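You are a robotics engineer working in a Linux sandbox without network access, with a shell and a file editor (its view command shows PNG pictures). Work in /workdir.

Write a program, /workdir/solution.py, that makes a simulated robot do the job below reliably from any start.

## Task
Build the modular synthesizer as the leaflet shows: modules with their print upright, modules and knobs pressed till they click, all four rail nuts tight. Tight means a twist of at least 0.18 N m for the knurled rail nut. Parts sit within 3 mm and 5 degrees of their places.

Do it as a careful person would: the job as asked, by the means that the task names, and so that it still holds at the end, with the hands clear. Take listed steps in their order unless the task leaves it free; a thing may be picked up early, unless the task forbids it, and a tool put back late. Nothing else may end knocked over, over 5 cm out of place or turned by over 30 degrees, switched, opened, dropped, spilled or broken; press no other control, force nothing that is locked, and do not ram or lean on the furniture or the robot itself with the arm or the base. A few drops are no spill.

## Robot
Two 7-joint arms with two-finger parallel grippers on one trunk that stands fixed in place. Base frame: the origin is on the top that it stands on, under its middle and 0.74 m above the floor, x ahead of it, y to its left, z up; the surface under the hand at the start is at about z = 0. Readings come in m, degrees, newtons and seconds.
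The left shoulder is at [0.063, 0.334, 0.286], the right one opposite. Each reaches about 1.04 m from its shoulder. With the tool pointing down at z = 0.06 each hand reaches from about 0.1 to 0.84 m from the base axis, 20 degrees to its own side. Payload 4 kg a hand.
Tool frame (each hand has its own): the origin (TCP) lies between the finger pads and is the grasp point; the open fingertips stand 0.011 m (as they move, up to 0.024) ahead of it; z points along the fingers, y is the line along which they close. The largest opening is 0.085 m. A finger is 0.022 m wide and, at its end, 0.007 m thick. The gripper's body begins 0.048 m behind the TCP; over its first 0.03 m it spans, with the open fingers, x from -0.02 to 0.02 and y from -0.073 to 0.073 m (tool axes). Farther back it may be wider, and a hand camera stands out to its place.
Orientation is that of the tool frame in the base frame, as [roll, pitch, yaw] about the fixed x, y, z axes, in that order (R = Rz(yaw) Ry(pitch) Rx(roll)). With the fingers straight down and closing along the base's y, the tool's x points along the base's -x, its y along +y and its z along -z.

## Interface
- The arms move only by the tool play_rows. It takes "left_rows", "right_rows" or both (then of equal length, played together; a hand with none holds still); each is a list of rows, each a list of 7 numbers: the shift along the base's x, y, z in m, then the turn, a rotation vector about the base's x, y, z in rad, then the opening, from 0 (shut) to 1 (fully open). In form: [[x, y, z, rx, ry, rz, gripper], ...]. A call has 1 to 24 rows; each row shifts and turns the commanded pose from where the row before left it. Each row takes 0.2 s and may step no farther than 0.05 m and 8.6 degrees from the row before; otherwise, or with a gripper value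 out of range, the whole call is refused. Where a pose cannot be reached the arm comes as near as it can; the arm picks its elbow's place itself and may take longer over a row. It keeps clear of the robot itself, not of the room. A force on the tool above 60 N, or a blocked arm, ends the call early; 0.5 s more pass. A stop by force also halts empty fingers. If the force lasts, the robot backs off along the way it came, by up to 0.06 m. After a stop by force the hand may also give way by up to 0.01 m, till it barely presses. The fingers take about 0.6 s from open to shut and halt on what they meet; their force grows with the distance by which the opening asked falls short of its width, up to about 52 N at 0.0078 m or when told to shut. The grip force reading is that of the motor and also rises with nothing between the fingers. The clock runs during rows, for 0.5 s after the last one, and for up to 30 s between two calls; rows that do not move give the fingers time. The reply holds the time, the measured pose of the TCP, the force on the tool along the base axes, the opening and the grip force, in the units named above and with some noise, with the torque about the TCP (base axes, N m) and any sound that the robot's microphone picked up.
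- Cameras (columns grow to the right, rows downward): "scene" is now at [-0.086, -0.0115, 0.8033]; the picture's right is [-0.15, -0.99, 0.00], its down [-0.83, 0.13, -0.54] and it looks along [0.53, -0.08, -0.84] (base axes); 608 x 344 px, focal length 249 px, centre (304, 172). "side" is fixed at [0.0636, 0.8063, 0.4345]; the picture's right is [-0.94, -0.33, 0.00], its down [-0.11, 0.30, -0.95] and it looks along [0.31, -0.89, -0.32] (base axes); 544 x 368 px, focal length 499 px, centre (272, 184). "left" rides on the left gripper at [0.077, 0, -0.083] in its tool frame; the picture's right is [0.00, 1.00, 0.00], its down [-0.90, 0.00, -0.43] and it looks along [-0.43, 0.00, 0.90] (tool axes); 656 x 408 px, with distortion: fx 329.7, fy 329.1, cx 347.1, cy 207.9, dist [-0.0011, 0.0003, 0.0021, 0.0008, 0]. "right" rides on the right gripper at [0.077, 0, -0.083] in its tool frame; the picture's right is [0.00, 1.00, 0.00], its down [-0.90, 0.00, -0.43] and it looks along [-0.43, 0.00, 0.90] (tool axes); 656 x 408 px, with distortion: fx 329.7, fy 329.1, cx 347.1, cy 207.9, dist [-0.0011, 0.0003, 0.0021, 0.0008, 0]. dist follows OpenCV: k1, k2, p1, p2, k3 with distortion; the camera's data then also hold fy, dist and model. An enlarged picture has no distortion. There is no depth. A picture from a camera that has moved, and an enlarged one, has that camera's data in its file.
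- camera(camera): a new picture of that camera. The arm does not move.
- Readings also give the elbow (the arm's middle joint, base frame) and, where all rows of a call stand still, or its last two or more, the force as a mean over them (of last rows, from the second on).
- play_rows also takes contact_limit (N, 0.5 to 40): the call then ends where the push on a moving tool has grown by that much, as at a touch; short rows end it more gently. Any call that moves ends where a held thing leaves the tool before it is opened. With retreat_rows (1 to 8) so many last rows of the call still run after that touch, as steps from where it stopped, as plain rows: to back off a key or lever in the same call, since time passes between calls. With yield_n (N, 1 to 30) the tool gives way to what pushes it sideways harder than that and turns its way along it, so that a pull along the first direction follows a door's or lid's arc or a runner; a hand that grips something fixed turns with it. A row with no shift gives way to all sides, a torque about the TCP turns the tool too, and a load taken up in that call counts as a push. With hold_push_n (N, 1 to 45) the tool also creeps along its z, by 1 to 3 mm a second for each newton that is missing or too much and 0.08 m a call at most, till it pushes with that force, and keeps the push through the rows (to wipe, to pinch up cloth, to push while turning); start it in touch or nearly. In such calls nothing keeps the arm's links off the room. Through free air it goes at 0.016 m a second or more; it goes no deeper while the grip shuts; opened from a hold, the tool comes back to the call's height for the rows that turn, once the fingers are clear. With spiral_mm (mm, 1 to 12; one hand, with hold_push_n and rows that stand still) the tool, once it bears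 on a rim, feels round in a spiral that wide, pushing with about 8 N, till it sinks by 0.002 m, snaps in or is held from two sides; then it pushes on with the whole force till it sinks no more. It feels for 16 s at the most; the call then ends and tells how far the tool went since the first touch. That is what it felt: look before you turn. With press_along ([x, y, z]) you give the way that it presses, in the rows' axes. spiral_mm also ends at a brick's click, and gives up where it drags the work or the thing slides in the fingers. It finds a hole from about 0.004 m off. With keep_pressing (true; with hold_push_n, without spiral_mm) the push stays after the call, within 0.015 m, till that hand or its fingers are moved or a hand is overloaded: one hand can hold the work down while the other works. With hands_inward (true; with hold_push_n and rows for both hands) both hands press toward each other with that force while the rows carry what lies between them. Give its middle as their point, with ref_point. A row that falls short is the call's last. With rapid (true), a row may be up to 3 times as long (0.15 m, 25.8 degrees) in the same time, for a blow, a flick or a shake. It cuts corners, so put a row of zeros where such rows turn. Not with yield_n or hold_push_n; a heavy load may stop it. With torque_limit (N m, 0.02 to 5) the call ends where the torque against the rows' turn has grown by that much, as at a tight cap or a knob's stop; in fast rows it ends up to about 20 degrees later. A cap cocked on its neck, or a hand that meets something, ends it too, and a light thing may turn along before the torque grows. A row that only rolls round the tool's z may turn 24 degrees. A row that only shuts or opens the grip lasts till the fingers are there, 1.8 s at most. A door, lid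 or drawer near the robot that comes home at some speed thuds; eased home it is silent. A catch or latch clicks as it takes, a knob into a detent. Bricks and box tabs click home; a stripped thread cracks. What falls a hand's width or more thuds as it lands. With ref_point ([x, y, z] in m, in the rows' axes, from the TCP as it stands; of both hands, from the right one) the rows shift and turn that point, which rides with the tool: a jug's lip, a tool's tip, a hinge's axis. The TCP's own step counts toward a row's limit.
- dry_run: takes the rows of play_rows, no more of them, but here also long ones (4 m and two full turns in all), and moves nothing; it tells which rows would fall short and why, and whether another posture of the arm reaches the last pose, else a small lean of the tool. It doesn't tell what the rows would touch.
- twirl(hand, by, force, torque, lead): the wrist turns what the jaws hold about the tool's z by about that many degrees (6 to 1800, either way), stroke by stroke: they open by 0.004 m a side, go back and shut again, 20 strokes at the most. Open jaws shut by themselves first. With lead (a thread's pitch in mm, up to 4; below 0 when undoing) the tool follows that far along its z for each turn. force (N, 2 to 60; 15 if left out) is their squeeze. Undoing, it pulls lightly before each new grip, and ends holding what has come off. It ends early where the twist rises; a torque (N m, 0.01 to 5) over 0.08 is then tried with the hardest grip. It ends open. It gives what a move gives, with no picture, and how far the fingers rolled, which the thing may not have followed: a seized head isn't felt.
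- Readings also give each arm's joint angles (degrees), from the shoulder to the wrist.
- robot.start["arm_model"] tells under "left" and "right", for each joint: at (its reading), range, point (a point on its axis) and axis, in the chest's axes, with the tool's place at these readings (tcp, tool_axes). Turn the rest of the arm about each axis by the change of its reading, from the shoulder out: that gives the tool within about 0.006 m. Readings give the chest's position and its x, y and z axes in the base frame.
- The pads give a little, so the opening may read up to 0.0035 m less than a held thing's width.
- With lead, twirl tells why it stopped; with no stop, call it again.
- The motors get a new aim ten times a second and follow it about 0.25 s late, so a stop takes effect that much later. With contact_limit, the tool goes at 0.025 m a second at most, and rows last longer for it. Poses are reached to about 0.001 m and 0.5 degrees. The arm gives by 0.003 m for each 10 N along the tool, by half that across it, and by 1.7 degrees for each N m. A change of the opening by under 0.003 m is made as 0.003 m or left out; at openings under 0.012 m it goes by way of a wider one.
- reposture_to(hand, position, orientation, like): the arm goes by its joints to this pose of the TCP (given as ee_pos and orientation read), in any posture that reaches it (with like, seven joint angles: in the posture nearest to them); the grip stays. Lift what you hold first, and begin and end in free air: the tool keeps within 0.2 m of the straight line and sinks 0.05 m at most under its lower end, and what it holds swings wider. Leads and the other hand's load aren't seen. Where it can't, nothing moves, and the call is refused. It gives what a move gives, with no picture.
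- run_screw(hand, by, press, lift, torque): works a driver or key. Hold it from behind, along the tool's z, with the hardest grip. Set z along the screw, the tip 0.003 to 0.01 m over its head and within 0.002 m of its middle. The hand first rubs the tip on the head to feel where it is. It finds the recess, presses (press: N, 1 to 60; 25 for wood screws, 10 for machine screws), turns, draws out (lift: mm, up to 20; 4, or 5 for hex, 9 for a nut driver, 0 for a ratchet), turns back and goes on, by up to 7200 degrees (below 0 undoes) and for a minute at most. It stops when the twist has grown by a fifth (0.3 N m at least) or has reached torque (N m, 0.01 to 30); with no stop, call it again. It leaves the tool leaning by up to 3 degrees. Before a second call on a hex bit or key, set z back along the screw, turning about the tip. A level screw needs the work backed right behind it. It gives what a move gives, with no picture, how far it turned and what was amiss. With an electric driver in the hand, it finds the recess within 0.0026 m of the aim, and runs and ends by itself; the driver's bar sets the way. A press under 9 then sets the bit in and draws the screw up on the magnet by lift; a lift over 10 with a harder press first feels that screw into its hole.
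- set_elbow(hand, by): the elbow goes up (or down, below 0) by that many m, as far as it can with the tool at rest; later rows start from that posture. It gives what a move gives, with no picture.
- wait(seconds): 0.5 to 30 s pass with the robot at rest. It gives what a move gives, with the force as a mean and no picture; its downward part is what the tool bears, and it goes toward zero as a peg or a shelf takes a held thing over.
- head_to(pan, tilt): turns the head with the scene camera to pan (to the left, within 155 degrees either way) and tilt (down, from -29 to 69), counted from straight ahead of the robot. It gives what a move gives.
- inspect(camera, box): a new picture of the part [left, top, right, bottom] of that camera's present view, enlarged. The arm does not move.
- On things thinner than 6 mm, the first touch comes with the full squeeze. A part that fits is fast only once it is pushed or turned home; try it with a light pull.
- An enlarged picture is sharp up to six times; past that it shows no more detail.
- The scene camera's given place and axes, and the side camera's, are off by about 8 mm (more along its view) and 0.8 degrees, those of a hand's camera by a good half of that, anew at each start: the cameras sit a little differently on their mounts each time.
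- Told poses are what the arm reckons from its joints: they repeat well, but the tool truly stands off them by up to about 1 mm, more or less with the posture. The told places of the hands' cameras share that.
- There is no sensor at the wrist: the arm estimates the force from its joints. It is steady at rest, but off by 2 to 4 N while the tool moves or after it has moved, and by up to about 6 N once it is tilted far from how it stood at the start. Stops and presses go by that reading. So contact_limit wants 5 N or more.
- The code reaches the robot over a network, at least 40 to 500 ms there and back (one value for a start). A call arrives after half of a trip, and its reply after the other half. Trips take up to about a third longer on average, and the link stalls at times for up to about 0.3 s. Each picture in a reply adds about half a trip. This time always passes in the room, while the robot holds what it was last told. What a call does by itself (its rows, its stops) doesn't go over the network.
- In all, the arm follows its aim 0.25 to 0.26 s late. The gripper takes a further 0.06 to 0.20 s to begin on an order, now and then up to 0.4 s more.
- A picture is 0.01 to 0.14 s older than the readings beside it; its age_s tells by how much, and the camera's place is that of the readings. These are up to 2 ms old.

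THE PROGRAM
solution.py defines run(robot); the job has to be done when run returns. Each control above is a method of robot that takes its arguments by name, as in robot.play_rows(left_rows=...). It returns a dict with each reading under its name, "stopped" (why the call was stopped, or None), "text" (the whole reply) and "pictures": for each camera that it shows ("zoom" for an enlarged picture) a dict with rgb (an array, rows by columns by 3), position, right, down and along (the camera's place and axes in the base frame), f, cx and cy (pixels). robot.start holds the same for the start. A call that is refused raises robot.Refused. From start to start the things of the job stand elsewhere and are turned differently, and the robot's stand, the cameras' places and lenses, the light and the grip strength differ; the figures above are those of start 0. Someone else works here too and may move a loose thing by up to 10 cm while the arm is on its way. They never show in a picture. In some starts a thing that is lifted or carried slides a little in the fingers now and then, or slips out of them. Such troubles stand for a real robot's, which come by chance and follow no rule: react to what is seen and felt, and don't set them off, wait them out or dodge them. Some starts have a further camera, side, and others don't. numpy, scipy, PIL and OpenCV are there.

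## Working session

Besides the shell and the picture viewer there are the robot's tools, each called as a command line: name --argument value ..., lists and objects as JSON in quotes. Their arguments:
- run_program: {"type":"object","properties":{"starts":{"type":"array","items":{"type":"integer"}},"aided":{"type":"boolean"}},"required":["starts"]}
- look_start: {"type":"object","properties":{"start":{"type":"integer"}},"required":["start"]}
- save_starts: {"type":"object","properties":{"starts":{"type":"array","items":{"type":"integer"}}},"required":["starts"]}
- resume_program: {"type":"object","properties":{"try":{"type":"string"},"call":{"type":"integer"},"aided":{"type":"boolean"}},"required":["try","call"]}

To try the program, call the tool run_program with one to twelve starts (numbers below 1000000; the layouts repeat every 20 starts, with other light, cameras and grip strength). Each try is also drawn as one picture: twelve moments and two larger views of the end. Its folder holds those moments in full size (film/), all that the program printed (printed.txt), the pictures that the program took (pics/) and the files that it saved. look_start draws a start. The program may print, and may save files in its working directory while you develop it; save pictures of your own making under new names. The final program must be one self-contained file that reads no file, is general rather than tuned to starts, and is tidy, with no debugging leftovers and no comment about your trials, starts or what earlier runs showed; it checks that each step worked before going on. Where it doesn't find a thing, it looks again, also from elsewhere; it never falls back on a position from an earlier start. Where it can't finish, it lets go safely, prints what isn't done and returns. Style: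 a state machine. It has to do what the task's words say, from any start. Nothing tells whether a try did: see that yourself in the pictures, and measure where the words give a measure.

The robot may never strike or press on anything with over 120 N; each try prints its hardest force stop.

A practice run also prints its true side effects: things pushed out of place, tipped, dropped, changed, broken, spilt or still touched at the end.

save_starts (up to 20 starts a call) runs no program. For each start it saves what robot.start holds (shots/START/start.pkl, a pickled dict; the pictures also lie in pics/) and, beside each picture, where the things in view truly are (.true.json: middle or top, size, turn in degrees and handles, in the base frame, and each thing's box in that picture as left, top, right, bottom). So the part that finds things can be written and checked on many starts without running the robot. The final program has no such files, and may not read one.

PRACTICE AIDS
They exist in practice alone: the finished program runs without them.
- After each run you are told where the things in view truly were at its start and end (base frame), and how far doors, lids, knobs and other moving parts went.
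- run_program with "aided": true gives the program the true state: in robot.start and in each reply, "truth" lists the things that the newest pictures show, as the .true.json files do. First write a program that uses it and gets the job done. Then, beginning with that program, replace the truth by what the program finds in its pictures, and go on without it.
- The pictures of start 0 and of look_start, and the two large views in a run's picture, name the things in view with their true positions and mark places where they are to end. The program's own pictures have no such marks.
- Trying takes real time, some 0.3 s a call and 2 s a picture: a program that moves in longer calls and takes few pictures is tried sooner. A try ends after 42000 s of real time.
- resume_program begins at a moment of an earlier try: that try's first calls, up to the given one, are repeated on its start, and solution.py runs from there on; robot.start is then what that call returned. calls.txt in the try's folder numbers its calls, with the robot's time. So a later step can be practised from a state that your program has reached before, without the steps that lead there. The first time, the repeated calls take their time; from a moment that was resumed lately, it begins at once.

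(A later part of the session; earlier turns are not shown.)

View /workdir/w/a.png

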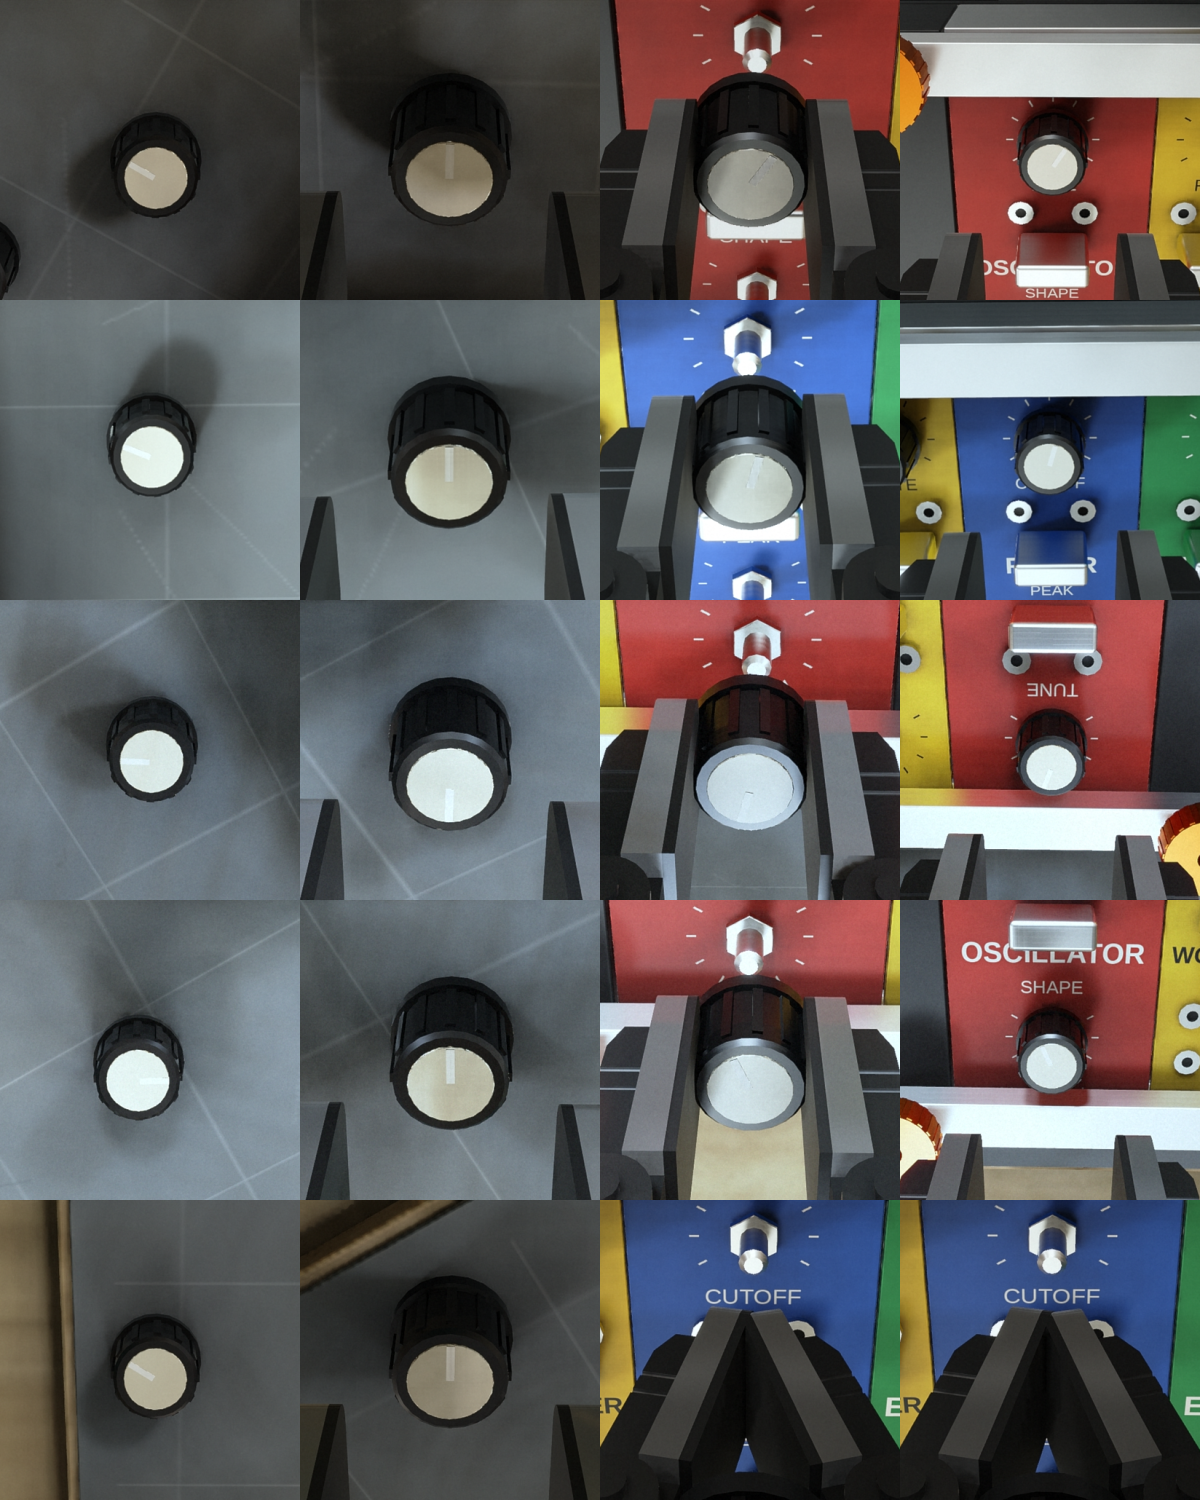

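```bash
cd /workdir; ls; wc -l src/*; cat src/a_*.py src/d_*.py
```

```text
bak
dev.sh
mk.sh
pics
runs
shots
solution.py
src
start0
w
   142 src/a_geom.py
   277 src/b_view.py
   548 src/c_parts.py
   296 src/d_hand.py
   233 src/e_bench.py
   256 src/f_plan.py
    40 src/g_calib.py
   491 src/h_job.py
  2283 total
"""Builds the modular synthesizer: five modules, two clamp rails, four rail nuts, eight knobs.

Lengths are in metres and angles in degrees. Poses are 4 x 4 matrices in the robot's base frame.
"""
import collections
import copy
import enum
import functools
import itertools
import re

import cv2
import numpy as np
from scipy import ndimage
from scipy.optimize import least_squares
from scipy.spatial.transform import Rotation

# ---------------------------------------------------------------- geometry

X, Y, Z = np.eye(3)


def unit(v):
    v = np.asarray(v, float)
    return v / np.maximum(np.linalg.norm(v, axis=-1, keepdims=True), 1e-12)


def wrap(angle, period=360.0):
    return (angle + period / 2) % period - period / 2


def heading(v):
    return float(np.degrees(np.arctan2(v[1], v[0])))


def angle_between(a, b):
    return float(np.degrees(np.arccos(np.clip(unit(a) @ unit(b), -1, 1))))


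def turn(axis, angle):
    return Rotation.from_rotvec(unit(axis) * np.radians(angle)).as_matrix()


def frame(rotation=None, position=(0, 0, 0)):
    pose = np.eye(4)
    if rotation is not None:
        pose[:3, :3] = rotation
    pose[:3, 3] = position
    return pose


def flat(x, y, z=0.0, yaw=0.0):
    return frame(turn(Z, yaw), (x, y, z))


def nudge(six):
    """The small motion given by three shifts and a rotation vector (rad)."""
    return frame(Rotation.from_rotvec(six[3:]).as_matrix(), six[:3])


def shifted(pose, shift):
    return frame(pose[:3, :3], pose[:3, 3] + shift)


def inverse(pose):
    return frame(pose[:3, :3].T, -pose[:3, :3].T @ pose[:3, 3])


def apply(pose, points):
    return np.asarray(points, float) @ pose[:3, :3].T + pose[:3, 3]


def yaw_of(pose):
    return heading(pose[:3, 0])


def tilt_of(pose):
    return angle_between(pose[:3, 2], Z)


def upright(pose):
    """The pose, tipped by the shortest way till its z points up."""
    return frame(turn(np.cross(pose[:3, 2], Z), tilt_of(pose)) @ pose[:3, :3], pose[:3, 3])


class Box:
    """A block between two corners, given in the frame `pose`."""

    def __init__(self, low, high, pose=None):
        self.low, self.high = np.minimum(low, high), np.maximum(low, high)
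        self.pose = np.eye(4) if pose is None else pose

    def moved(self, pose):
        other = copy.copy(self)
        other.pose = pose @ self.pose
        return other

    def distance(self, points):
        """Distance of each point from the block, below zero inside."""
        local = apply(inverse(self.pose), points)
        out = np.maximum(self.low - local, local - self.high)
        return np.linalg.norm(np.maximum(out, 0), axis=-1) + np.minimum(out.max(axis=-1), 0)

    def hides(self, eye, points):
        """Tells for each point whether the block lies between it and the eye."""
        back = inverse(self.pose)
        start = apply(back, eye)
        way = apply(back, points) - start
        way = np.where(np.abs(way) < 1e-9, 1e-9, way)
        a, b = (self.low - start) / way, (self.high - start) / way
        enter, leave = np.minimum(a, b).max(axis=-1), np.maximum(a, b).min(axis=-1)
        return (enter < leave) & (leave > 0) & (enter < 1 - 0.0012 / np.linalg.norm(way, axis=-1))

    def surface(self, spacing):
        """Points spread over the faces of the block."""
        ticks = [np.linspace(a, b, int(np.ceil((b - a) / spacing)) + 1) for a, b in zip(self.low, self.high)]
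        grid = np.stack(np.meshgrid(*ticks), axis=-1).reshape(-1, 3)
        outer = np.any(np.isclose(grid, self.low) | np.isclose(grid, self.high), axis=1)
        return apply(self.pose, grid[outer])


class Drum(Box):
    """A round block about the z axis of the frame `pose`."""

    def __init__(self, radius, bottom, top, pose=None):
        super().__init__((-radius, -radius, bottom), (radius, radius, top), pose)

    def distance(self, points):
        local = apply(inverse(self.pose), points)
        out = np.stack([np.hypot(local[..., 0], local[..., 1]) - self.high[0],
                        np.maximum(self.low[2] - local[..., 2], local[..., 2] - self.high[2])], axis=-1)
        return np.linalg.norm(np.maximum(out, 0), axis=-1) + np.minimum(out.max(axis=-1), 0)

    def surface(self, spacing):
        angles = np.linspace(0, 2 * np.pi, 16, endpoint=False)
        heights = np.linspace(self.low[2], self.high[2], 3)
        return apply(self.pose, [(self.high[0] * np.cos(a), self.high[0] * np.sin(a), z) for a in angles for z in heights])


def centred_box(half_x, half_y, bottom, top, x=0.0, y=0.0):
    return Box((x - half_x, y - half_y, bottom), (x + half_x, y + half_y, top))


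# ---------------------------------------------------------------- the robot

FULL_OPENING = 0.085
STRAIGHT_DOWN = np.diag([-1.0, 1.0, -1.0])
NOMINAL_MOUNT = frame(np.array([[0, -0.90283, -0.43], [1, 0, 0], [0, -0.43, 0.90283]]), (0.0769, 0, -0.083))
UPPER_ARM, FOREARM, WRIST_TO_TCP = 0.421, 0.314, 0.31


class Trouble(Exception):
    """A step did not work out."""


def pointing(yaw, lean=0.0):
    """The tool pointing down, turned by yaw; a lean above zero raises the camera's side."""
    return turn(Z, yaw) @ STRAIGHT_DOWN @ turn(Y, lean)


def tool_yaw(pose):
    x, y, z, w = Rotation.from_matrix(pose[:3, :3] @ STRAIGHT_DOWN).as_quat()
    return float(np.degrees(2 * np.arctan2(z, w)))


def camera_pose(picture):
    axes = np.array([picture["right"], picture["down"], picture["along"]], float).T
    return frame(Rotation.from_matrix(axes).as_matrix(), picture["position"])


def fingertip(width):
    """How far the fingertips stand ahead of the TCP at that opening."""
    return np.sqrt(0.0571 ** 2 - (width / 2 - 0.0049) ** 2) - 0.0327


def finger_blocks(width, margin=0.0):
    """Pads, finger bodies and their links, in the tool's frame."""
    tip, half = fingertip(width), width / 2
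    blocks = []
    for side in (-1, 1):
        for x, inner, outer, back, front in ((0.011, 0, 0.007, 0.04, 0), (0.009, 0.002, 0.0135, 0.043, 0.006),
                                             (0.018, 0.002, 0.031, 0.09, 0.043)):
            blocks.append(Box((-x - margin, side * (half + inner - margin), tip - back),
                              (x + margin, side * (half + outer + margin), tip - front + margin)))
    return blocks


@functools.lru_cache(maxsize=None)
def tool_shape(opening, width):
    """Points on the fingers, the gripper's body, the camera and the wrist, while it opens or shuts."""
    reach = fingertip(width) - fingertip(opening)
    pads, backs, links = (finger_blocks(opening)[k::3] for k in range(3))
    points = [block.surface(spacing) + reach * Z for blocks, spacing in ((pads, 0.0045), (backs, 0.008), (links, 0.012))
              for block in blocks]
    flare = 0.0445 + 0.3 * opening
    points += [Box((-0.015, -flare, -0.05), (0.015, flare, -0.036)).surface(0.012),
               Box((-0.022, -0.07, -0.08), (0.022, 0.07, -0.05)).surface(0.012),
               Box((-0.04, -0.06, -0.15), (0.04, 0.06, -0.078)).surface(0.02),
               Box((-0.066, -0.019, -0.036), (0.066, 0.019, 0.005), NOMINAL_MOUNT).surface(0.014)]
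    points += [Drum(0.05, z - 0.06, z).surface(0) for z in (-0.15, -0.23, -0.3)]
    return np.vstack(points)


def sweep(start, end, spin, fractions):
    """Poses on the way between two, turning by spin about the upright."""
    rest = Rotation.from_matrix(turn(Z, -spin) @ end[:3, :3] @ start[:3, :3].T).as_rotvec()
    return [frame(turn(Z, spin * t) @ Rotation.from_rotvec(rest * t).as_matrix() @ start[:3, :3],
                  start[:3, 3] + t * (end[:3, 3] - start[:3, 3])) for t in fractions]


class Rig:
    """The robot with its latest readings."""

    def __init__(self, robot):
        self.robot = robot
        self.readings = dict(robot.start)
        self.left, self.right = Hand(self, "left", 1), Hand(self, "right", -1)
        self.hands = (self.left, self.right)
        self.working = None

    def call(self, control, **arguments):
        try:
            reply = getattr(self.robot, control)(**arguments)
        except self.robot.Refused as refusal:
            raise Trouble(f"{control} was refused: {refusal}") from refusal
        if "left_ee_pos" in reply:
            self.readings = reply
        return reply

    def other(self, hand):
        return self.right if hand is self.left else self.left

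    def scene(self):
        picture = self.call("camera", camera="scene")["pictures"]["scene"]
        return View(picture, camera_pose(picture))


class Hand:
    """One arm with its gripper and camera."""

    def __init__(self, rig, name, side):
        self.rig, self.name, self.side = rig, name, side
        start = rig.robot.start
        chest = frame(np.array(start["chest axes"], float).T, start["chest position"])
        first, second = np.array(start["arm_model"][name]["point"][:2], float)
        self.shoulder = apply(chest, (first[0], first[1], second[2]))
        self.lens = start["pictures"][name]
        self.bias = np.asarray(self.lens["position"]) - (self.pose @ NOMINAL_MOUNT)[:3, 3]
        self.mount = NOMINAL_MOUNT
        self.opening = FULL_OPENING
        self.rest = frame(pointing(180 + 40 * side), (0.3, 0.52 * side, 0.28))

    def reading(self, name):
        return np.array(self.rig.readings[f"{self.name}_{name}"], float)

    @property
    def pose(self):
        rotation = Rotation.from_euler("xyz", self.reading("orientation"), degrees=True).as_matrix()
        return frame(rotation, self.reading("ee_pos"))

    @property
    def width(self):
        return float(self.reading("gripper_width"))

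    # what the arm can reach

    def wrist(self, pose):
        """The way from the shoulder to the wrist."""
        return pose[:3, 3] - WRIST_TO_TCP * pose[:3, 2] - self.shoulder

    def wrist_turn(self, pose):
        """About how far the last joint stands from the middle of its range."""
        return wrap(tool_yaw(pose) - heading(self.wrist(pose)) - 180)

    def plain_posture(self, pose):
        """About the seven joint angles at that pose, with the elbow right over the line from shoulder to wrist."""
        way = self.wrist(pose)
        span = np.linalg.norm(way)
        ahead = np.clip((span ** 2 + UPPER_ARM ** 2 - FOREARM ** 2) / (2 * span), -UPPER_ARM, UPPER_ARM)
        elbow = unit(way) * ahead + unit(Z - unit(way) * unit(way)[2]) * np.sqrt(UPPER_ARM ** 2 - ahead ** 2)
        return [-self.side * heading(way), 90 - angle_between(elbow, way * [1, 1, 0]), 0.0, angle_between(elbow, way - elbow),
                0.0, angle_between(way - elbow, pose[:3, 2]), float(-self.side * self.wrist_turn(pose))]

    def ease(self, pose):
        """How far the pose lies within the arm's limits: 1 is comfortable, below 0 is out of reach."""
        way = self.wrist(pose)
        span = np.linalg.norm(way)
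        if not 0.25 < span < 0.722:
            return -1.0
        *_, bend, roll = self.plain_posture(pose)
        return min(1.0, (span - 0.25) / 0.04, (0.722 - span) / 0.04, (114 - bend) / 12, (bend - 12) / 12,
                   (np.hypot(*way[:2]) - 0.1) / 0.06, (168 - abs(roll)) / 20)

    def legs(self, poses):
        """(start, end, spin) for each stretch of a way, turning so that the last joint stays in its range."""
        start = self.pose
        joint = -self.side * self.reading("joint angles")[6]
        wrist = joint + wrap(self.wrist_turn(start) - joint)
        legs = []
        for end in poses:
            spin = wrap(tool_yaw(end) - tool_yaw(start))
            target = self.wrist_turn(end)
            if abs(spin) < 20 and np.linalg.norm(end[:2, 3] - start[:2, 3]) < 0.03:
                wrist += wrap(target - wrist)
            else:
                swing = wrap(tool_yaw(end) - target - tool_yaw(start) + wrist)
                spin, wrist = swing + target - wrist, target
            legs.append((start, end, spin))
            start = end
        return legs

    def rows(self, poses):
        rows, last = [], self.pose
        for pose in poses:
            rotation = Rotation.from_matrix(pose[:3, :3] @ last[:3, :3].T).as_rotvec()
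            rows.append([float(v) for v in (*(pose[:3, 3] - last[:3, 3]), *rotation, self.opening / FULL_OPENING)])
            last = pose
        return rows

    def can_follow(self, poses):
        points = []
        for start, end, spin in self.legs(poses):
            count = int(abs(spin) // 100) + 1
            points += sweep(start, end, spin, np.arange(1, count + 1) / count)
        try:
            reply = self.rig.call("dry_run", **{f"{self.name}_rows": self.rows(points[:24])})
        except Trouble:
            return False
        return "would fall short" not in reply["text"]

    # moves

    def play(self, rows, **options):
        """Plays any number of rows; gives the last reply, with the texts of all."""
        text = ""
        for first in range(0, len(rows), 24):
            reply = self.rig.call("play_rows", **{f"{self.name}_rows": rows[first:first + 24]}, **options)
            text += reply["text"] + "\n"
            if reply["stopped"]:
                break
        return dict(reply, text=text)

    def still(self, count):
        return [[0.0] * 6 + [self.opening / FULL_OPENING] for _ in range(count)]

    def steps(self, poses, step):
        points = []
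        for start, end, spin in self.legs(poses):
            tilt = np.degrees(Rotation.from_matrix(turn(Z, -spin) @ end[:3, :3] @ start[:3, :3].T).magnitude())
            count = int(max(np.linalg.norm(end[:3, 3] - start[:3, 3]) / step, (abs(spin) + tilt) / 8.2)) + 1
            points += sweep(start, end, spin, np.arange(1, count + 1) / count)
        return points

    def follow(self, poses, step=0.04, rest=2, **options):
        return self.play(self.rows(self.steps(poses, step)) + self.still(rest), **options)

    def move(self, poses, step=0.04, rest=2):
        """Goes through free air, and checks that the hand arrived."""
        reply = self.follow(poses, step, rest)
        if reply["stopped"]:
            raise Trouble(f"the {self.name} hand was stopped: {reply['stopped']}")
        miss = inverse(poses[-1]) @ self.pose
        if np.linalg.norm(miss[:3, 3]) > 0.006 or Rotation.from_matrix(miss[:3, :3]).magnitude() > np.radians(3):
            raise Trouble(f"the {self.name} hand fell short")

    def settle(self, pose, tolerance=0.0004, angle=0.25):
        """Corrects in small steps what the joints' friction leaves over."""
        for _ in range(4):
            miss = inverse(pose) @ self.pose
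            if np.linalg.norm(miss[:3, 3]) < tolerance and np.degrees(Rotation.from_matrix(miss[:3, :3]).magnitude()) < angle:
                return
            self.move(sweep(self.pose, pose, 0, [0.6]), 0.01, 3)

    def shift(self, way, step=0.03, rest=1, **options):
        """Moves straight on from the last aim, without any correction."""
        count = int(np.linalg.norm(way) / step) + 1
        row = [float(v) for v in np.asarray(way) / count] + self.still(1)[0][3:]
        return self.play([row] * count + self.still(rest), **options)

    def push(self, force, way, rows=5, **options):
        return self.play(self.still(rows), hold_push_n=force, press_along=[float(v) for v in way], **options)

    def twirl(self, turns, torque, pitch):
        """Turns what lies between the fingers; gives the reply and the turns that the fingers made."""
        reply = self.rig.call("twirl", hand=self.name, by=float(360 * turns), torque=torque, lead=1000 * pitch)
        self.opening = self.width
        rolled = re.search(r"fingers rolled: *(-?[\d.]+)", reply["text"])
        return reply, float(rolled.group(1)) / 360 if rolled else 0.0

    def holds(self, width):
        """Tells whether the shut fingers have stopped on something of that width."""
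        return self.opening == 0 and -0.0036 < self.width - width < 0.0025

    def reposture(self, pose):
        angles = Rotation.from_matrix(pose[:3, :3]).as_euler("xyz", degrees=True)
        self.rig.call("reposture_to", hand=self.name, position=pose[:3, 3].tolist(), orientation=angles.tolist(),
                      like=self.plain_posture(pose))

    def raise_elbow(self):
        """Swings the elbow back up where that leads to the plain posture; tells whether the arm is near it then."""
        _, lift, twist, *_ = self.reading("joint angles")
        plain = self.plain_posture(self.pose)[1]
        if abs(twist) > 18 and abs(plain) > 6 and lift * plain > 0:
            self.rig.call("set_elbow", hand=self.name, by=0.2)
        return abs(self.reading("joint angles")[2]) < 40

    def set_opening(self, width):
        self.opening = float(np.clip(width, 0, FULL_OPENING))
        return self.play(self.still(3))

    # the camera

    def camera_at(self, point, distance, rotation, pixel=(0.5, 0.45)):
        """The tool's pose that shows a point at that share of the picture's width and height."""
        lens = View(self.lens, frame(rotation) @ self.mount)
        ray = lens.ray(np.array(pixel) * [lens.width, lens.height])
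        return frame(rotation, np.asarray(point) - distance * ray - lens.eye)

    def look(self, points=None, margin=0.0):
        """A picture, enlarged so that it just shows these points with a margin around them."""
        lens = View(self.lens, self.pose @ self.mount)
        size = np.array([lens.width, lens.height], float)
        middle, share = size / 2, 0.985
        if points is not None:
            points = np.reshape(points, (-1, 3))
            pixels = np.clip(lens.project(points), 0, size)
            pad = margin * lens.scale(points.mean(axis=0))
            low, high = pixels.min(axis=0) - pad, pixels.max(axis=0) + pad
            middle, share = (low + high) / 2, float(np.clip(((high - low) / size).max(), 1 / 6, share))
        half = size * share / 2
        middle = np.clip(middle, half, size - half)
        box = [float(v) for v in (*(middle - half), *(middle + half))]
        picture = self.rig.call("inspect", camera=self.name, box=box)["pictures"]["zoom"]
        tool = shifted(camera_pose(picture), -self.bias) @ inverse(NOMINAL_MOUNT)
        view = View(picture, tool @ self.mount, [b.moved(tool) for b in finger_blocks(self.width, 0.0015)])
        view.tool = tool
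        return view
```

```bash
cd /workdir; cat src/f_*.py; cat w/t_ik.py
```

```text
# ---------------------------------------------------------------- planning

HOVER, RELEASE = 0.03, 0.007
RESTAGE = 6.0


def lean_of(pose):
    """As in `pointing`."""
    return float(np.degrees(np.arctan2(pose[2, 0], -pose[2, 2])))


def way_up(pose):
    """The way nearest to upright along which the open fingers leave what lies between them."""
    return unit(Z - pose[:3, 1] * pose[2, 1])


Plan = collections.namedtuple("Plan", "hand hold cost direct")


class Planner:
    """Chooses holds, places to set things down, places to look from, and ways between them."""

    def __init__(self, rig, bench):
        self.rig, self.bench = rig, bench

    def ease(self, hand, pose):
        """As the hand's own ease, also a little higher up and clear of the other arm at rest."""
        other = self.rig.other(hand)
        arm = np.linspace(other.shoulder[:2], other.rest[:2, 3], 6)
        tool = pose[:2, 3] - np.outer((0, 0.15, WRIST_TO_TCP), pose[:2, 2])
        apart = np.linalg.norm(arm[:, None] - tool, axis=-1).min()
        return min(hand.ease(pose), hand.ease(shifted(pose, 0.07 * Z)), (apart - 0.15) / 0.08)

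    def strain(self, hand, pose, shape, relief):
        """What a pose of the tool costs in reach and in clearance; infinite where it cannot be taken."""
        points = apply(pose, shape)
        gap = relief.gap(points)
        if gap < 0.0007:
            return np.inf
        ease = self.ease(hand, pose)
        if ease < 0.1:
            return np.inf
        crowding = sum(cost * (relief.gap(points, margin) < 0.0007) for margin, cost in ((1, 5), (2, 2), (4, 0.7)))
        return 4 * (1 - ease) ** 2 + crowding + 0.5 * (gap < 0.002) + abs(lean_of(pose)) / 25

    # fitting and setting down

    def delivery(self, hand, part, symmetry, grip, hold, relief, place=None):
        """The best (cost, place, goal) to which this hand can bring a part that it holds so."""
        case = self.bench.case
        shape = tool_shape(hold.width + RELEASE, hold.width)
        best = (np.inf, None, None)
        for rank, place in enumerate([place] if place else case.open_places(part)):
            for angle in symmetry:
                goal = case.pose @ place.pose @ flat(0, 0, 0, angle)
                tool = goal @ grip
                askew = abs(wrap(tool_yaw(tool) - yaw_of(case.pose) - 90, 180))
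                if part.reach < 0.05 and askew > 21:
                    continue
                cost = 0.05 * rank + (askew / 25) ** 2 * (part.reach < 0.05)
                if part is NUT:
                    cost += abs(hand.wrist_turn(tool)) / 180
                if cost < best[0]:
                    best = min(best, (cost + self.strain(hand, tool, shape, relief), place, goal), key=lambda b: b[0])
            if best[0] < 0.05 * rank + 0.8:
                break
        return best

    def fitting_holds(self, thing, relief):
        """Each (cost, hand, hold) with which the thing could be fitted if it stood upright, the best first."""
        holds = [hold for hold in thing.part.holds(np.eye(4)) if hold.straight and hold.cost == 0]
        takers = [(self.delivery(hand, thing.part, thing.symmetry, hold.grip, hold, relief)[0], hand, hold)
                  for hand in self.rig.hands for hold in holds[::6 if len(thing.symmetry) > 2 else 1]]
        return sorted((taker for taker in takers if taker[0] < np.inf), key=lambda taker: taker[0])

    def postures(self, part, grip, hold):
        """How a held part can be set on the mat: (cost, lean of the tool, its height, whether the part lies)."""
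        standing = lean_of(grip)
        options = [(rest / 9, standing - np.sign(standing) * rest, False)
                   for rest in range(0, part.settles + 1, 9) if rest == 0 or abs(standing) > rest + 25]
        if part.lying_height and abs(standing) > 40:
            options.append((12, standing - np.sign(standing) * 90, True))
        postures = []
        for cost, lean, lies in options:
            if -40 <= lean <= 62:
                tool = frame(pointing(0, lean))
                part_depth = -apply(tool @ inverse(grip), part.shape())[:, 2].min()
                drop = max(0.0, 0.0012 - apply(tool, tool_shape(hold.opening, hold.width))[:, 2].min() - part_depth)
                if drop < 0.004:
                    postures.append((cost + 700 * drop + abs(lean) / 25, lean, MAT_TOP + part_depth + drop, lies))
        return sorted(postures)

    def staging(self, hand, thing, grip, hold, relief, takers, start):
        """The best (cost, pose of the tool) for setting a held thing down so that the next hold is better."""
        part, case = thing.part, self.bench.case
        shape, body = tool_shape(hold.opening, hold.width), part.shape()
        ticks = [np.arange(-half + 0.03, half - 0.029, 0.02) for half in MAT_HALF]
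        spots = apply(self.bench.mat, np.stack(np.meshgrid(*ticks, 0), axis=-1).reshape(-1, 3))
        spots = spots[relief.height(spots, 12) < MAT_TOP + 0.001]
        goal = (case.pose @ case.open_places(part)[0].pose)[:3, 3]
        detours = 2 * np.linalg.norm(spots - start, axis=1) + np.linalg.norm(spots - goal, axis=1)
        if part.reach < 0.05:
            detours += sum(cost * (relief.height(spots, margin) > MAT_TOP + 0.001) for margin, cost in ((18, 1.5), (26, 0.5)))
        best = (np.inf, None)
        for (cost, lean, height, lies), index in itertools.product(self.postures(part, grip, hold), np.argsort(detours)):
            if cost + detours[index] >= best[0]:
                continue
            for yaw in range(0, 360, 15):
                tool = frame(pointing(yaw, lean))
                tool[:3, 3] = [*(spots[index] - apply(tool @ inverse(grip), part.middle))[:2], height]
                total = cost + detours[index] + abs(wrap(yaw - tool_yaw(hand.pose))) / 720
                if total >= best[0] or hand.ease(tool) < 0.1:
                    continue
                placed = tool @ inverse(grip)
                outline = apply(placed, body)
                if relief.height(outline, 4).max() > MAT_TOP + 0.001 or relief.height(outline).min() < MAT_TOP - 0.001:
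                    continue
                total += self.strain(hand, tool, shape, relief) - abs(lean) / 25
                if total < best[0]:
                    total += self.righting(part, placed, relief) if lies else self.retaking(placed, takers, relief)
                    best = min(best, (total, tool), key=lambda b: b[0])
            if best[0] < cost + detours[index] + 0.4:
                break
        return best

    def retaking(self, pose, takers, relief):
        """How much more than the least it costs to take a part that stands there and to fit it."""
        best, pose = np.inf, upright(pose)
        for cost, hand, hold in takers:
            if cost - takers[0][0] < best and hand.ease(pose @ hold.grip) > 0.2:
                strain = self.strain(hand, pose @ hold.grip, tool_shape(hold.opening, hold.width), relief)
                best = min(best, cost - takers[0][0] + strain)
        return best

    def righting(self, part, pose, relief):
        """What it costs to take a part that lies there from its top's side, so as to stand it up."""
        closing = pose[:3, :3].T @ unit(np.cross(pose[:3, 2], Z))
        holds = [Hold(part.pinch_height * Z, sign * closing, part.width, 0.009, 0.0035, lean)
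                 for sign in (1, -1) for lean in (-68, 68)]
        tool = next(pose @ hold.grip for hold in holds if -30 < lean_of(pose @ hold.grip) < 0)
        return min(self.strain(hand, tool, tool_shape(holds[0].opening, part.width), relief) for hand in self.rig.hands)

    def grasp(self, thing, tight=False, lean=False):
        """Which hand takes a thing, how, and whether it goes straight to the case; None where no hold has room."""
        part, relief = thing.part, self.bench.relief(thing, lean=lean)
        grasps = []
        for hold in part.holds(thing.pose, tight):
            tool = thing.pose @ hold.grip
            for hand in self.rig.hands:
                if -40 <= lean_of(tool) <= 62 and hand.ease(tool) > 0.1:
                    cost = hold.cost + self.strain(hand, tool, tool_shape(hold.opening, hold.width), relief)
                    cost += 0.6 * (hand is not self.rig.working) + abs(wrap(tool_yaw(tool) - tool_yaw(hand.pose))) / 500
                    cost += 4 * sum(hand is h and angle_between(tool[:3, 0] - tool[:3, 2], p[:3, 0] - p[:3, 2]) < 15
                                    for h, p in thing.tried)
                    grasps += [(cost, hand, hold)] if cost < np.inf else []
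        grasps.sort(key=lambda grasp: grasp[0])
        best = Plan(None, None, np.inf, False)
        for cost, hand, hold in grasps:
            if hold.straight and cost < best.cost:
                cost += self.delivery(hand, part, thing.symmetry, hold.grip, hold, relief)[0]
                best = min(best, Plan(hand, hold, cost, True), key=lambda plan: plan.cost)
        if best.cost > RESTAGE:
            takers, tried = self.fitting_holds(thing, relief), collections.Counter()
            more = RESTAGE + min([np.inf] + [taker[0] for taker in takers])
            bounds = [(cost + more + min([np.inf] + [p[0] for p in self.postures(part, hold.grip, hold)]), cost, hand, hold)
                      for cost, hand, hold in grasps if cost + more < best.cost]
            for bound, cost, hand, hold in sorted(bounds, key=lambda entry: entry[0]):
                if bound < best.cost - 0.5 and tried[hand] < 5:
                    tried[hand] += 1
                    cost += more + self.staging(hand, thing, hold.grip, hold, relief, takers, thing.middle)[0]
                    best = min(best, Plan(hand, hold, cost, False), key=lambda plan: plan.cost)
        return best if best.hand else None

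    # looking and moving

    def stations(self, thing, hands):
        """(hand, pose) from which a thing shows well, the best first."""
        part, relief, screen = thing.part, self.bench.relief(), self.bench.relief(without=thing)
        outline = thing.outline()
        outline = outline[outline[:, 2] > np.median(outline[:, 2]) - 0.001]
        options = []
        for hand, yaw, lean in itertools.product(hands, range(0, 360, 30), (0, 15, 30, -12)):
            if part is RAIL:
                yaw = yaw_of(thing.pose) + 90 + (yaw + 60) // 180 * 180 + wrap(yaw, 180) / 6
            pose = hand.camera_at(thing.middle, part.distance, pointing(yaw, lean), (0.53, 0.36))
            ease = self.ease(hand, pose)
            if ease > 0.1 and relief.gap(apply(pose, tool_shape(FULL_OPENING, FULL_OPENING)), 5) > 0.012:
                eye = (pose @ hand.mount)[:3, 3]
                cost = (2 * (1 - ease) + 8 * screen.hides(eye, outline).mean() + abs(lean - 8) / 40
                        + abs(wrap(yaw - tool_yaw(hand.pose))) / 300 + 0.6 * (hand is not self.rig.working)
                        + 1.5 * np.linalg.norm(pose[:2, 3] - hand.shoulder[:2])
                        + 3 * sum(np.linalg.norm(eye - other) < 0.06 for other in thing.poor_eyes))
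                options.append((cost, hand, pose))
        return [option[1:] for option in sorted(options, key=lambda option: option[0])]

    def side_steps(self, hand, pose):
        """Poses for a second picture of a part, a little aside from the first."""
        relief, shape = self.bench.relief(), tool_shape(FULL_OPENING, FULL_OPENING)
        along = unit((pose[:3, 2] + 0.01 * pose[:3, 1]) * [1, 1, 0])
        poses = [shifted(hand.pose, 0.07 * turn(Z, angle) @ along) for angle in (0, 180, 45, -45, 135, -135, 90, -90)]
        return [aside for aside in poses if self.ease(hand, aside) > 0.1 and relief.gap(apply(aside, shape), 5) > 0.012
                and not relief.hides((aside @ hand.mount)[:3, 3], pose[:3, 3] + 0.03 * Z)]

    def twirling(self, hand, nut):
        """The tool's pose straight over a nut, with the wrist free to turn both ways."""
        grip = Hold(NUT.pinch_height * Z, Y, NUT.width, 0, NUT.pinch_depth).grip
        tools = [flat(*nut[:3, 3], yaw) @ grip for yaw in range(0, 360, 5)]
        return min(tools, key=lambda tool: abs(wrap(tool_yaw(tool) - tool_yaw(hand.pose)))
                   + 3 * max(0.0, abs(hand.wrist_turn(tool)) - 140))

    @staticmethod
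    def within_reach(hand, pose):
        """The pose, drawn toward or away from the shoulder till the arm holds it with ease."""
        way = unit((pose[:3, 3] - hand.shoulder) * [1, 1, 0])
        for shift in sorted(np.arange(-0.3, 0.3, 0.01), key=abs):
            if hand.ease(shifted(pose, shift * way)) > 0.3:
                return shifted(pose, shift * way)
        return pose

    @staticmethod
    def arc(hand, start, end, radii):
        """Poses on a curve round the shoulder, with the wrist between two distances from it."""
        (_, _, spin), = hand.legs([end]) if np.allclose(start, hand.pose) else hand.legs([start, end])[1:]
        wrists = [hand.wrist(start), hand.wrist(end)]
        swing = wrap(heading(wrists[1]) - heading(wrists[0]))
        shares = np.linspace(0, 1, int(abs(swing) / 25) + 2)
        poses = sweep(start, end, spin, shares)
        for share, pose in zip(shares, poses):
            radius = np.clip(np.interp(share, (0, 1), [np.hypot(*wrist[:2]) for wrist in wrists]), *radii)
            wrist = hand.shoulder + radius * turn(Z, heading(wrists[0]) + share * swing)[:, 0]
            pose[:2, 3] = (wrist + WRIST_TO_TCP * pose[:3, 2])[:2]
        return poses

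    def routes(self, hand, end, load):
        """Ways to a pose, the best first: low, but clear of any loose part that may have been moved into them."""
        relief, start = self.bench.relief(), hand.pose
        shape = np.vstack([tool_shape(round(hand.width, 3), round(hand.width, 3)), load])
        options, far = [], np.linalg.norm(end[:2, 3] - start[:2, 3]) > 0.03
        tallest = MAT_TOP + max([0.0] + [thing.part.shape(0.05)[:, 2].max() for thing in self.bench.loose if far])
        for radii in (None, (0.33, 0.6), (0.33, 0.47), (0.33, 0.36)):
            corners = [start] + (self.arc(hand, start, end, radii) if radii else []) + [end]
            height = max(pose[2, 3] + 0.014 - relief.gap(apply(pose, shape), 5, tallest)
                         for pose in [start] + hand.steps(corners, 0.012))
            way = [shifted(pose, Z * max(0.0, height - pose[2, 3])) for pose in corners] + [end]
            way = [pose for pose, last in zip(way, [start] + way) if not np.allclose(pose, last, atol=2e-4)] or [end]
            steps = hand.steps(way, 0.04)
            ease = min([hand.ease(pose) for pose in steps[1:-1]] + [1])
            spans = [np.hypot(*hand.wrist(pose)[:2]) for pose in [start] + steps]
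            cramped = max(0.0, min(spans[0], spans[-1], 0.32) - min(spans) - 0.02) + max(0.0, 0.08 - ease)
            if height < 0.42:
                options.append((len(steps) + 60 * max(0.0, height - max(start[2, 3], end[2, 3])) + 200 * cramped, way))
            if not cramped and height < 0.2:
                break
        return [way for _, way in sorted(options, key=lambda option: option[0])]
exec(open('w/util.py').read())
class Arm:
    def __init__(s,m):
        s.at=np.radians(m['at']); s.rng=np.radians(m['range']); s.P=np.array(m['point'])+[0,0,.286]; s.A=unit(m['axis'])
        s.tool=frame(Rotation.from_matrix(np.array(m['tool_axes']).T).as_matrix(),np.array(m['tcp'])+[0,0,.286])
    def fk(s,q):
        T=np.eye(4); P=[];A=[]
        for p,a,d in zip(s.P,s.A,q-s.at):
            P.append(T[:3,:3]@p+T[:3,3]); A.append(T[:3,:3]@a)
            R=cv2.Rodrigues(a*d)[0]; T=T@frame(R,p-R@p)
        T=T@s.tool; P=np.array(P);A=np.array(A)
        return T,np.vstack([np.cross(A,T[:3,3]-P).T,A.T]),P
def pose_of(r,h): return frame(Rotation.from_euler('xyz',r[h+'_orientation'],degrees=True).as_matrix(),r[h+'_ee_pos'])
D=[]; S=[]
for s in (0,3):
    m,data=pickle.load(open('runs/018_start%d/ik.pkl'%s,'rb')); arms={h:Arm(m[h]) for h in('left','right')}
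    for c,a,b,r in data:
        if isinstance(r,str): print(c,r[:80]); continue
        if c=='play_rows':
            h='left' if 'left_rows' in a else 'right'
            if r['stopped']: continue
            D.append((arms[h],np.radians(b[h+'_joint angles']),np.array(a[h+'_rows']),np.radians(r[h+'_joint angles']),pose_of(b,h),pose_of(r,h),h))
        elif c in('set_elbow','reposture_to'):
            h=a['hand']; S.append((c,np.int32(b[h+'_joint angles']),np.int32(r[h+'_joint angles']),np.int32(a.get('like',[])),round(r['clock']-b['clock'],1)))
def sim(arm,q,rows,W=np.ones(7),null=None,sub=2):
    T=arm.fk(q)[0]; q=q.copy()
    for r in rows:
        for _ in range(sub):
            T=frame(cv2.Rodrigues(r[3:6]/sub)[0]@T[:3,:3],T[:3,3]+r[:3]/sub)
            for it in range(2):
                C,J,P=arm.fk(q); e=np.concatenate([T[:3,3]-C[:3,3],cv2.Rodrigues(T[:3,:3]@C[:3,:3].T)[0].ravel()])
                Jp=(W[:,None]*J.T)@np.linalg.inv(J@(W[:,None]*J.T)+1e-6*np.eye(6)); dq=Jp@e
                if null and it==0: dq+=(np.eye(7)-Jp@J)@null(q,arm,np.linalg.norm(dq))
                q=q+dq
    return q
if __name__=='__main__':
    print(len(D)); print('fk err',np.percentile([np.linalg.norm(d[0].fk(d[3])[0][:3,3]-d[5][:3,3]) for d in D],[50,95]))
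    for x in S: print(*x)
    for d in D[:46]:
        q=sim(d[0],d[1],d[2]); print(d[6][0],len(d[2]),np.int32(np.degrees(d[1])),np.int32(np.degrees(d[3])),np.int32(np.round(np.degrees(d[3]-q)))[[0,2,4,6]])
```

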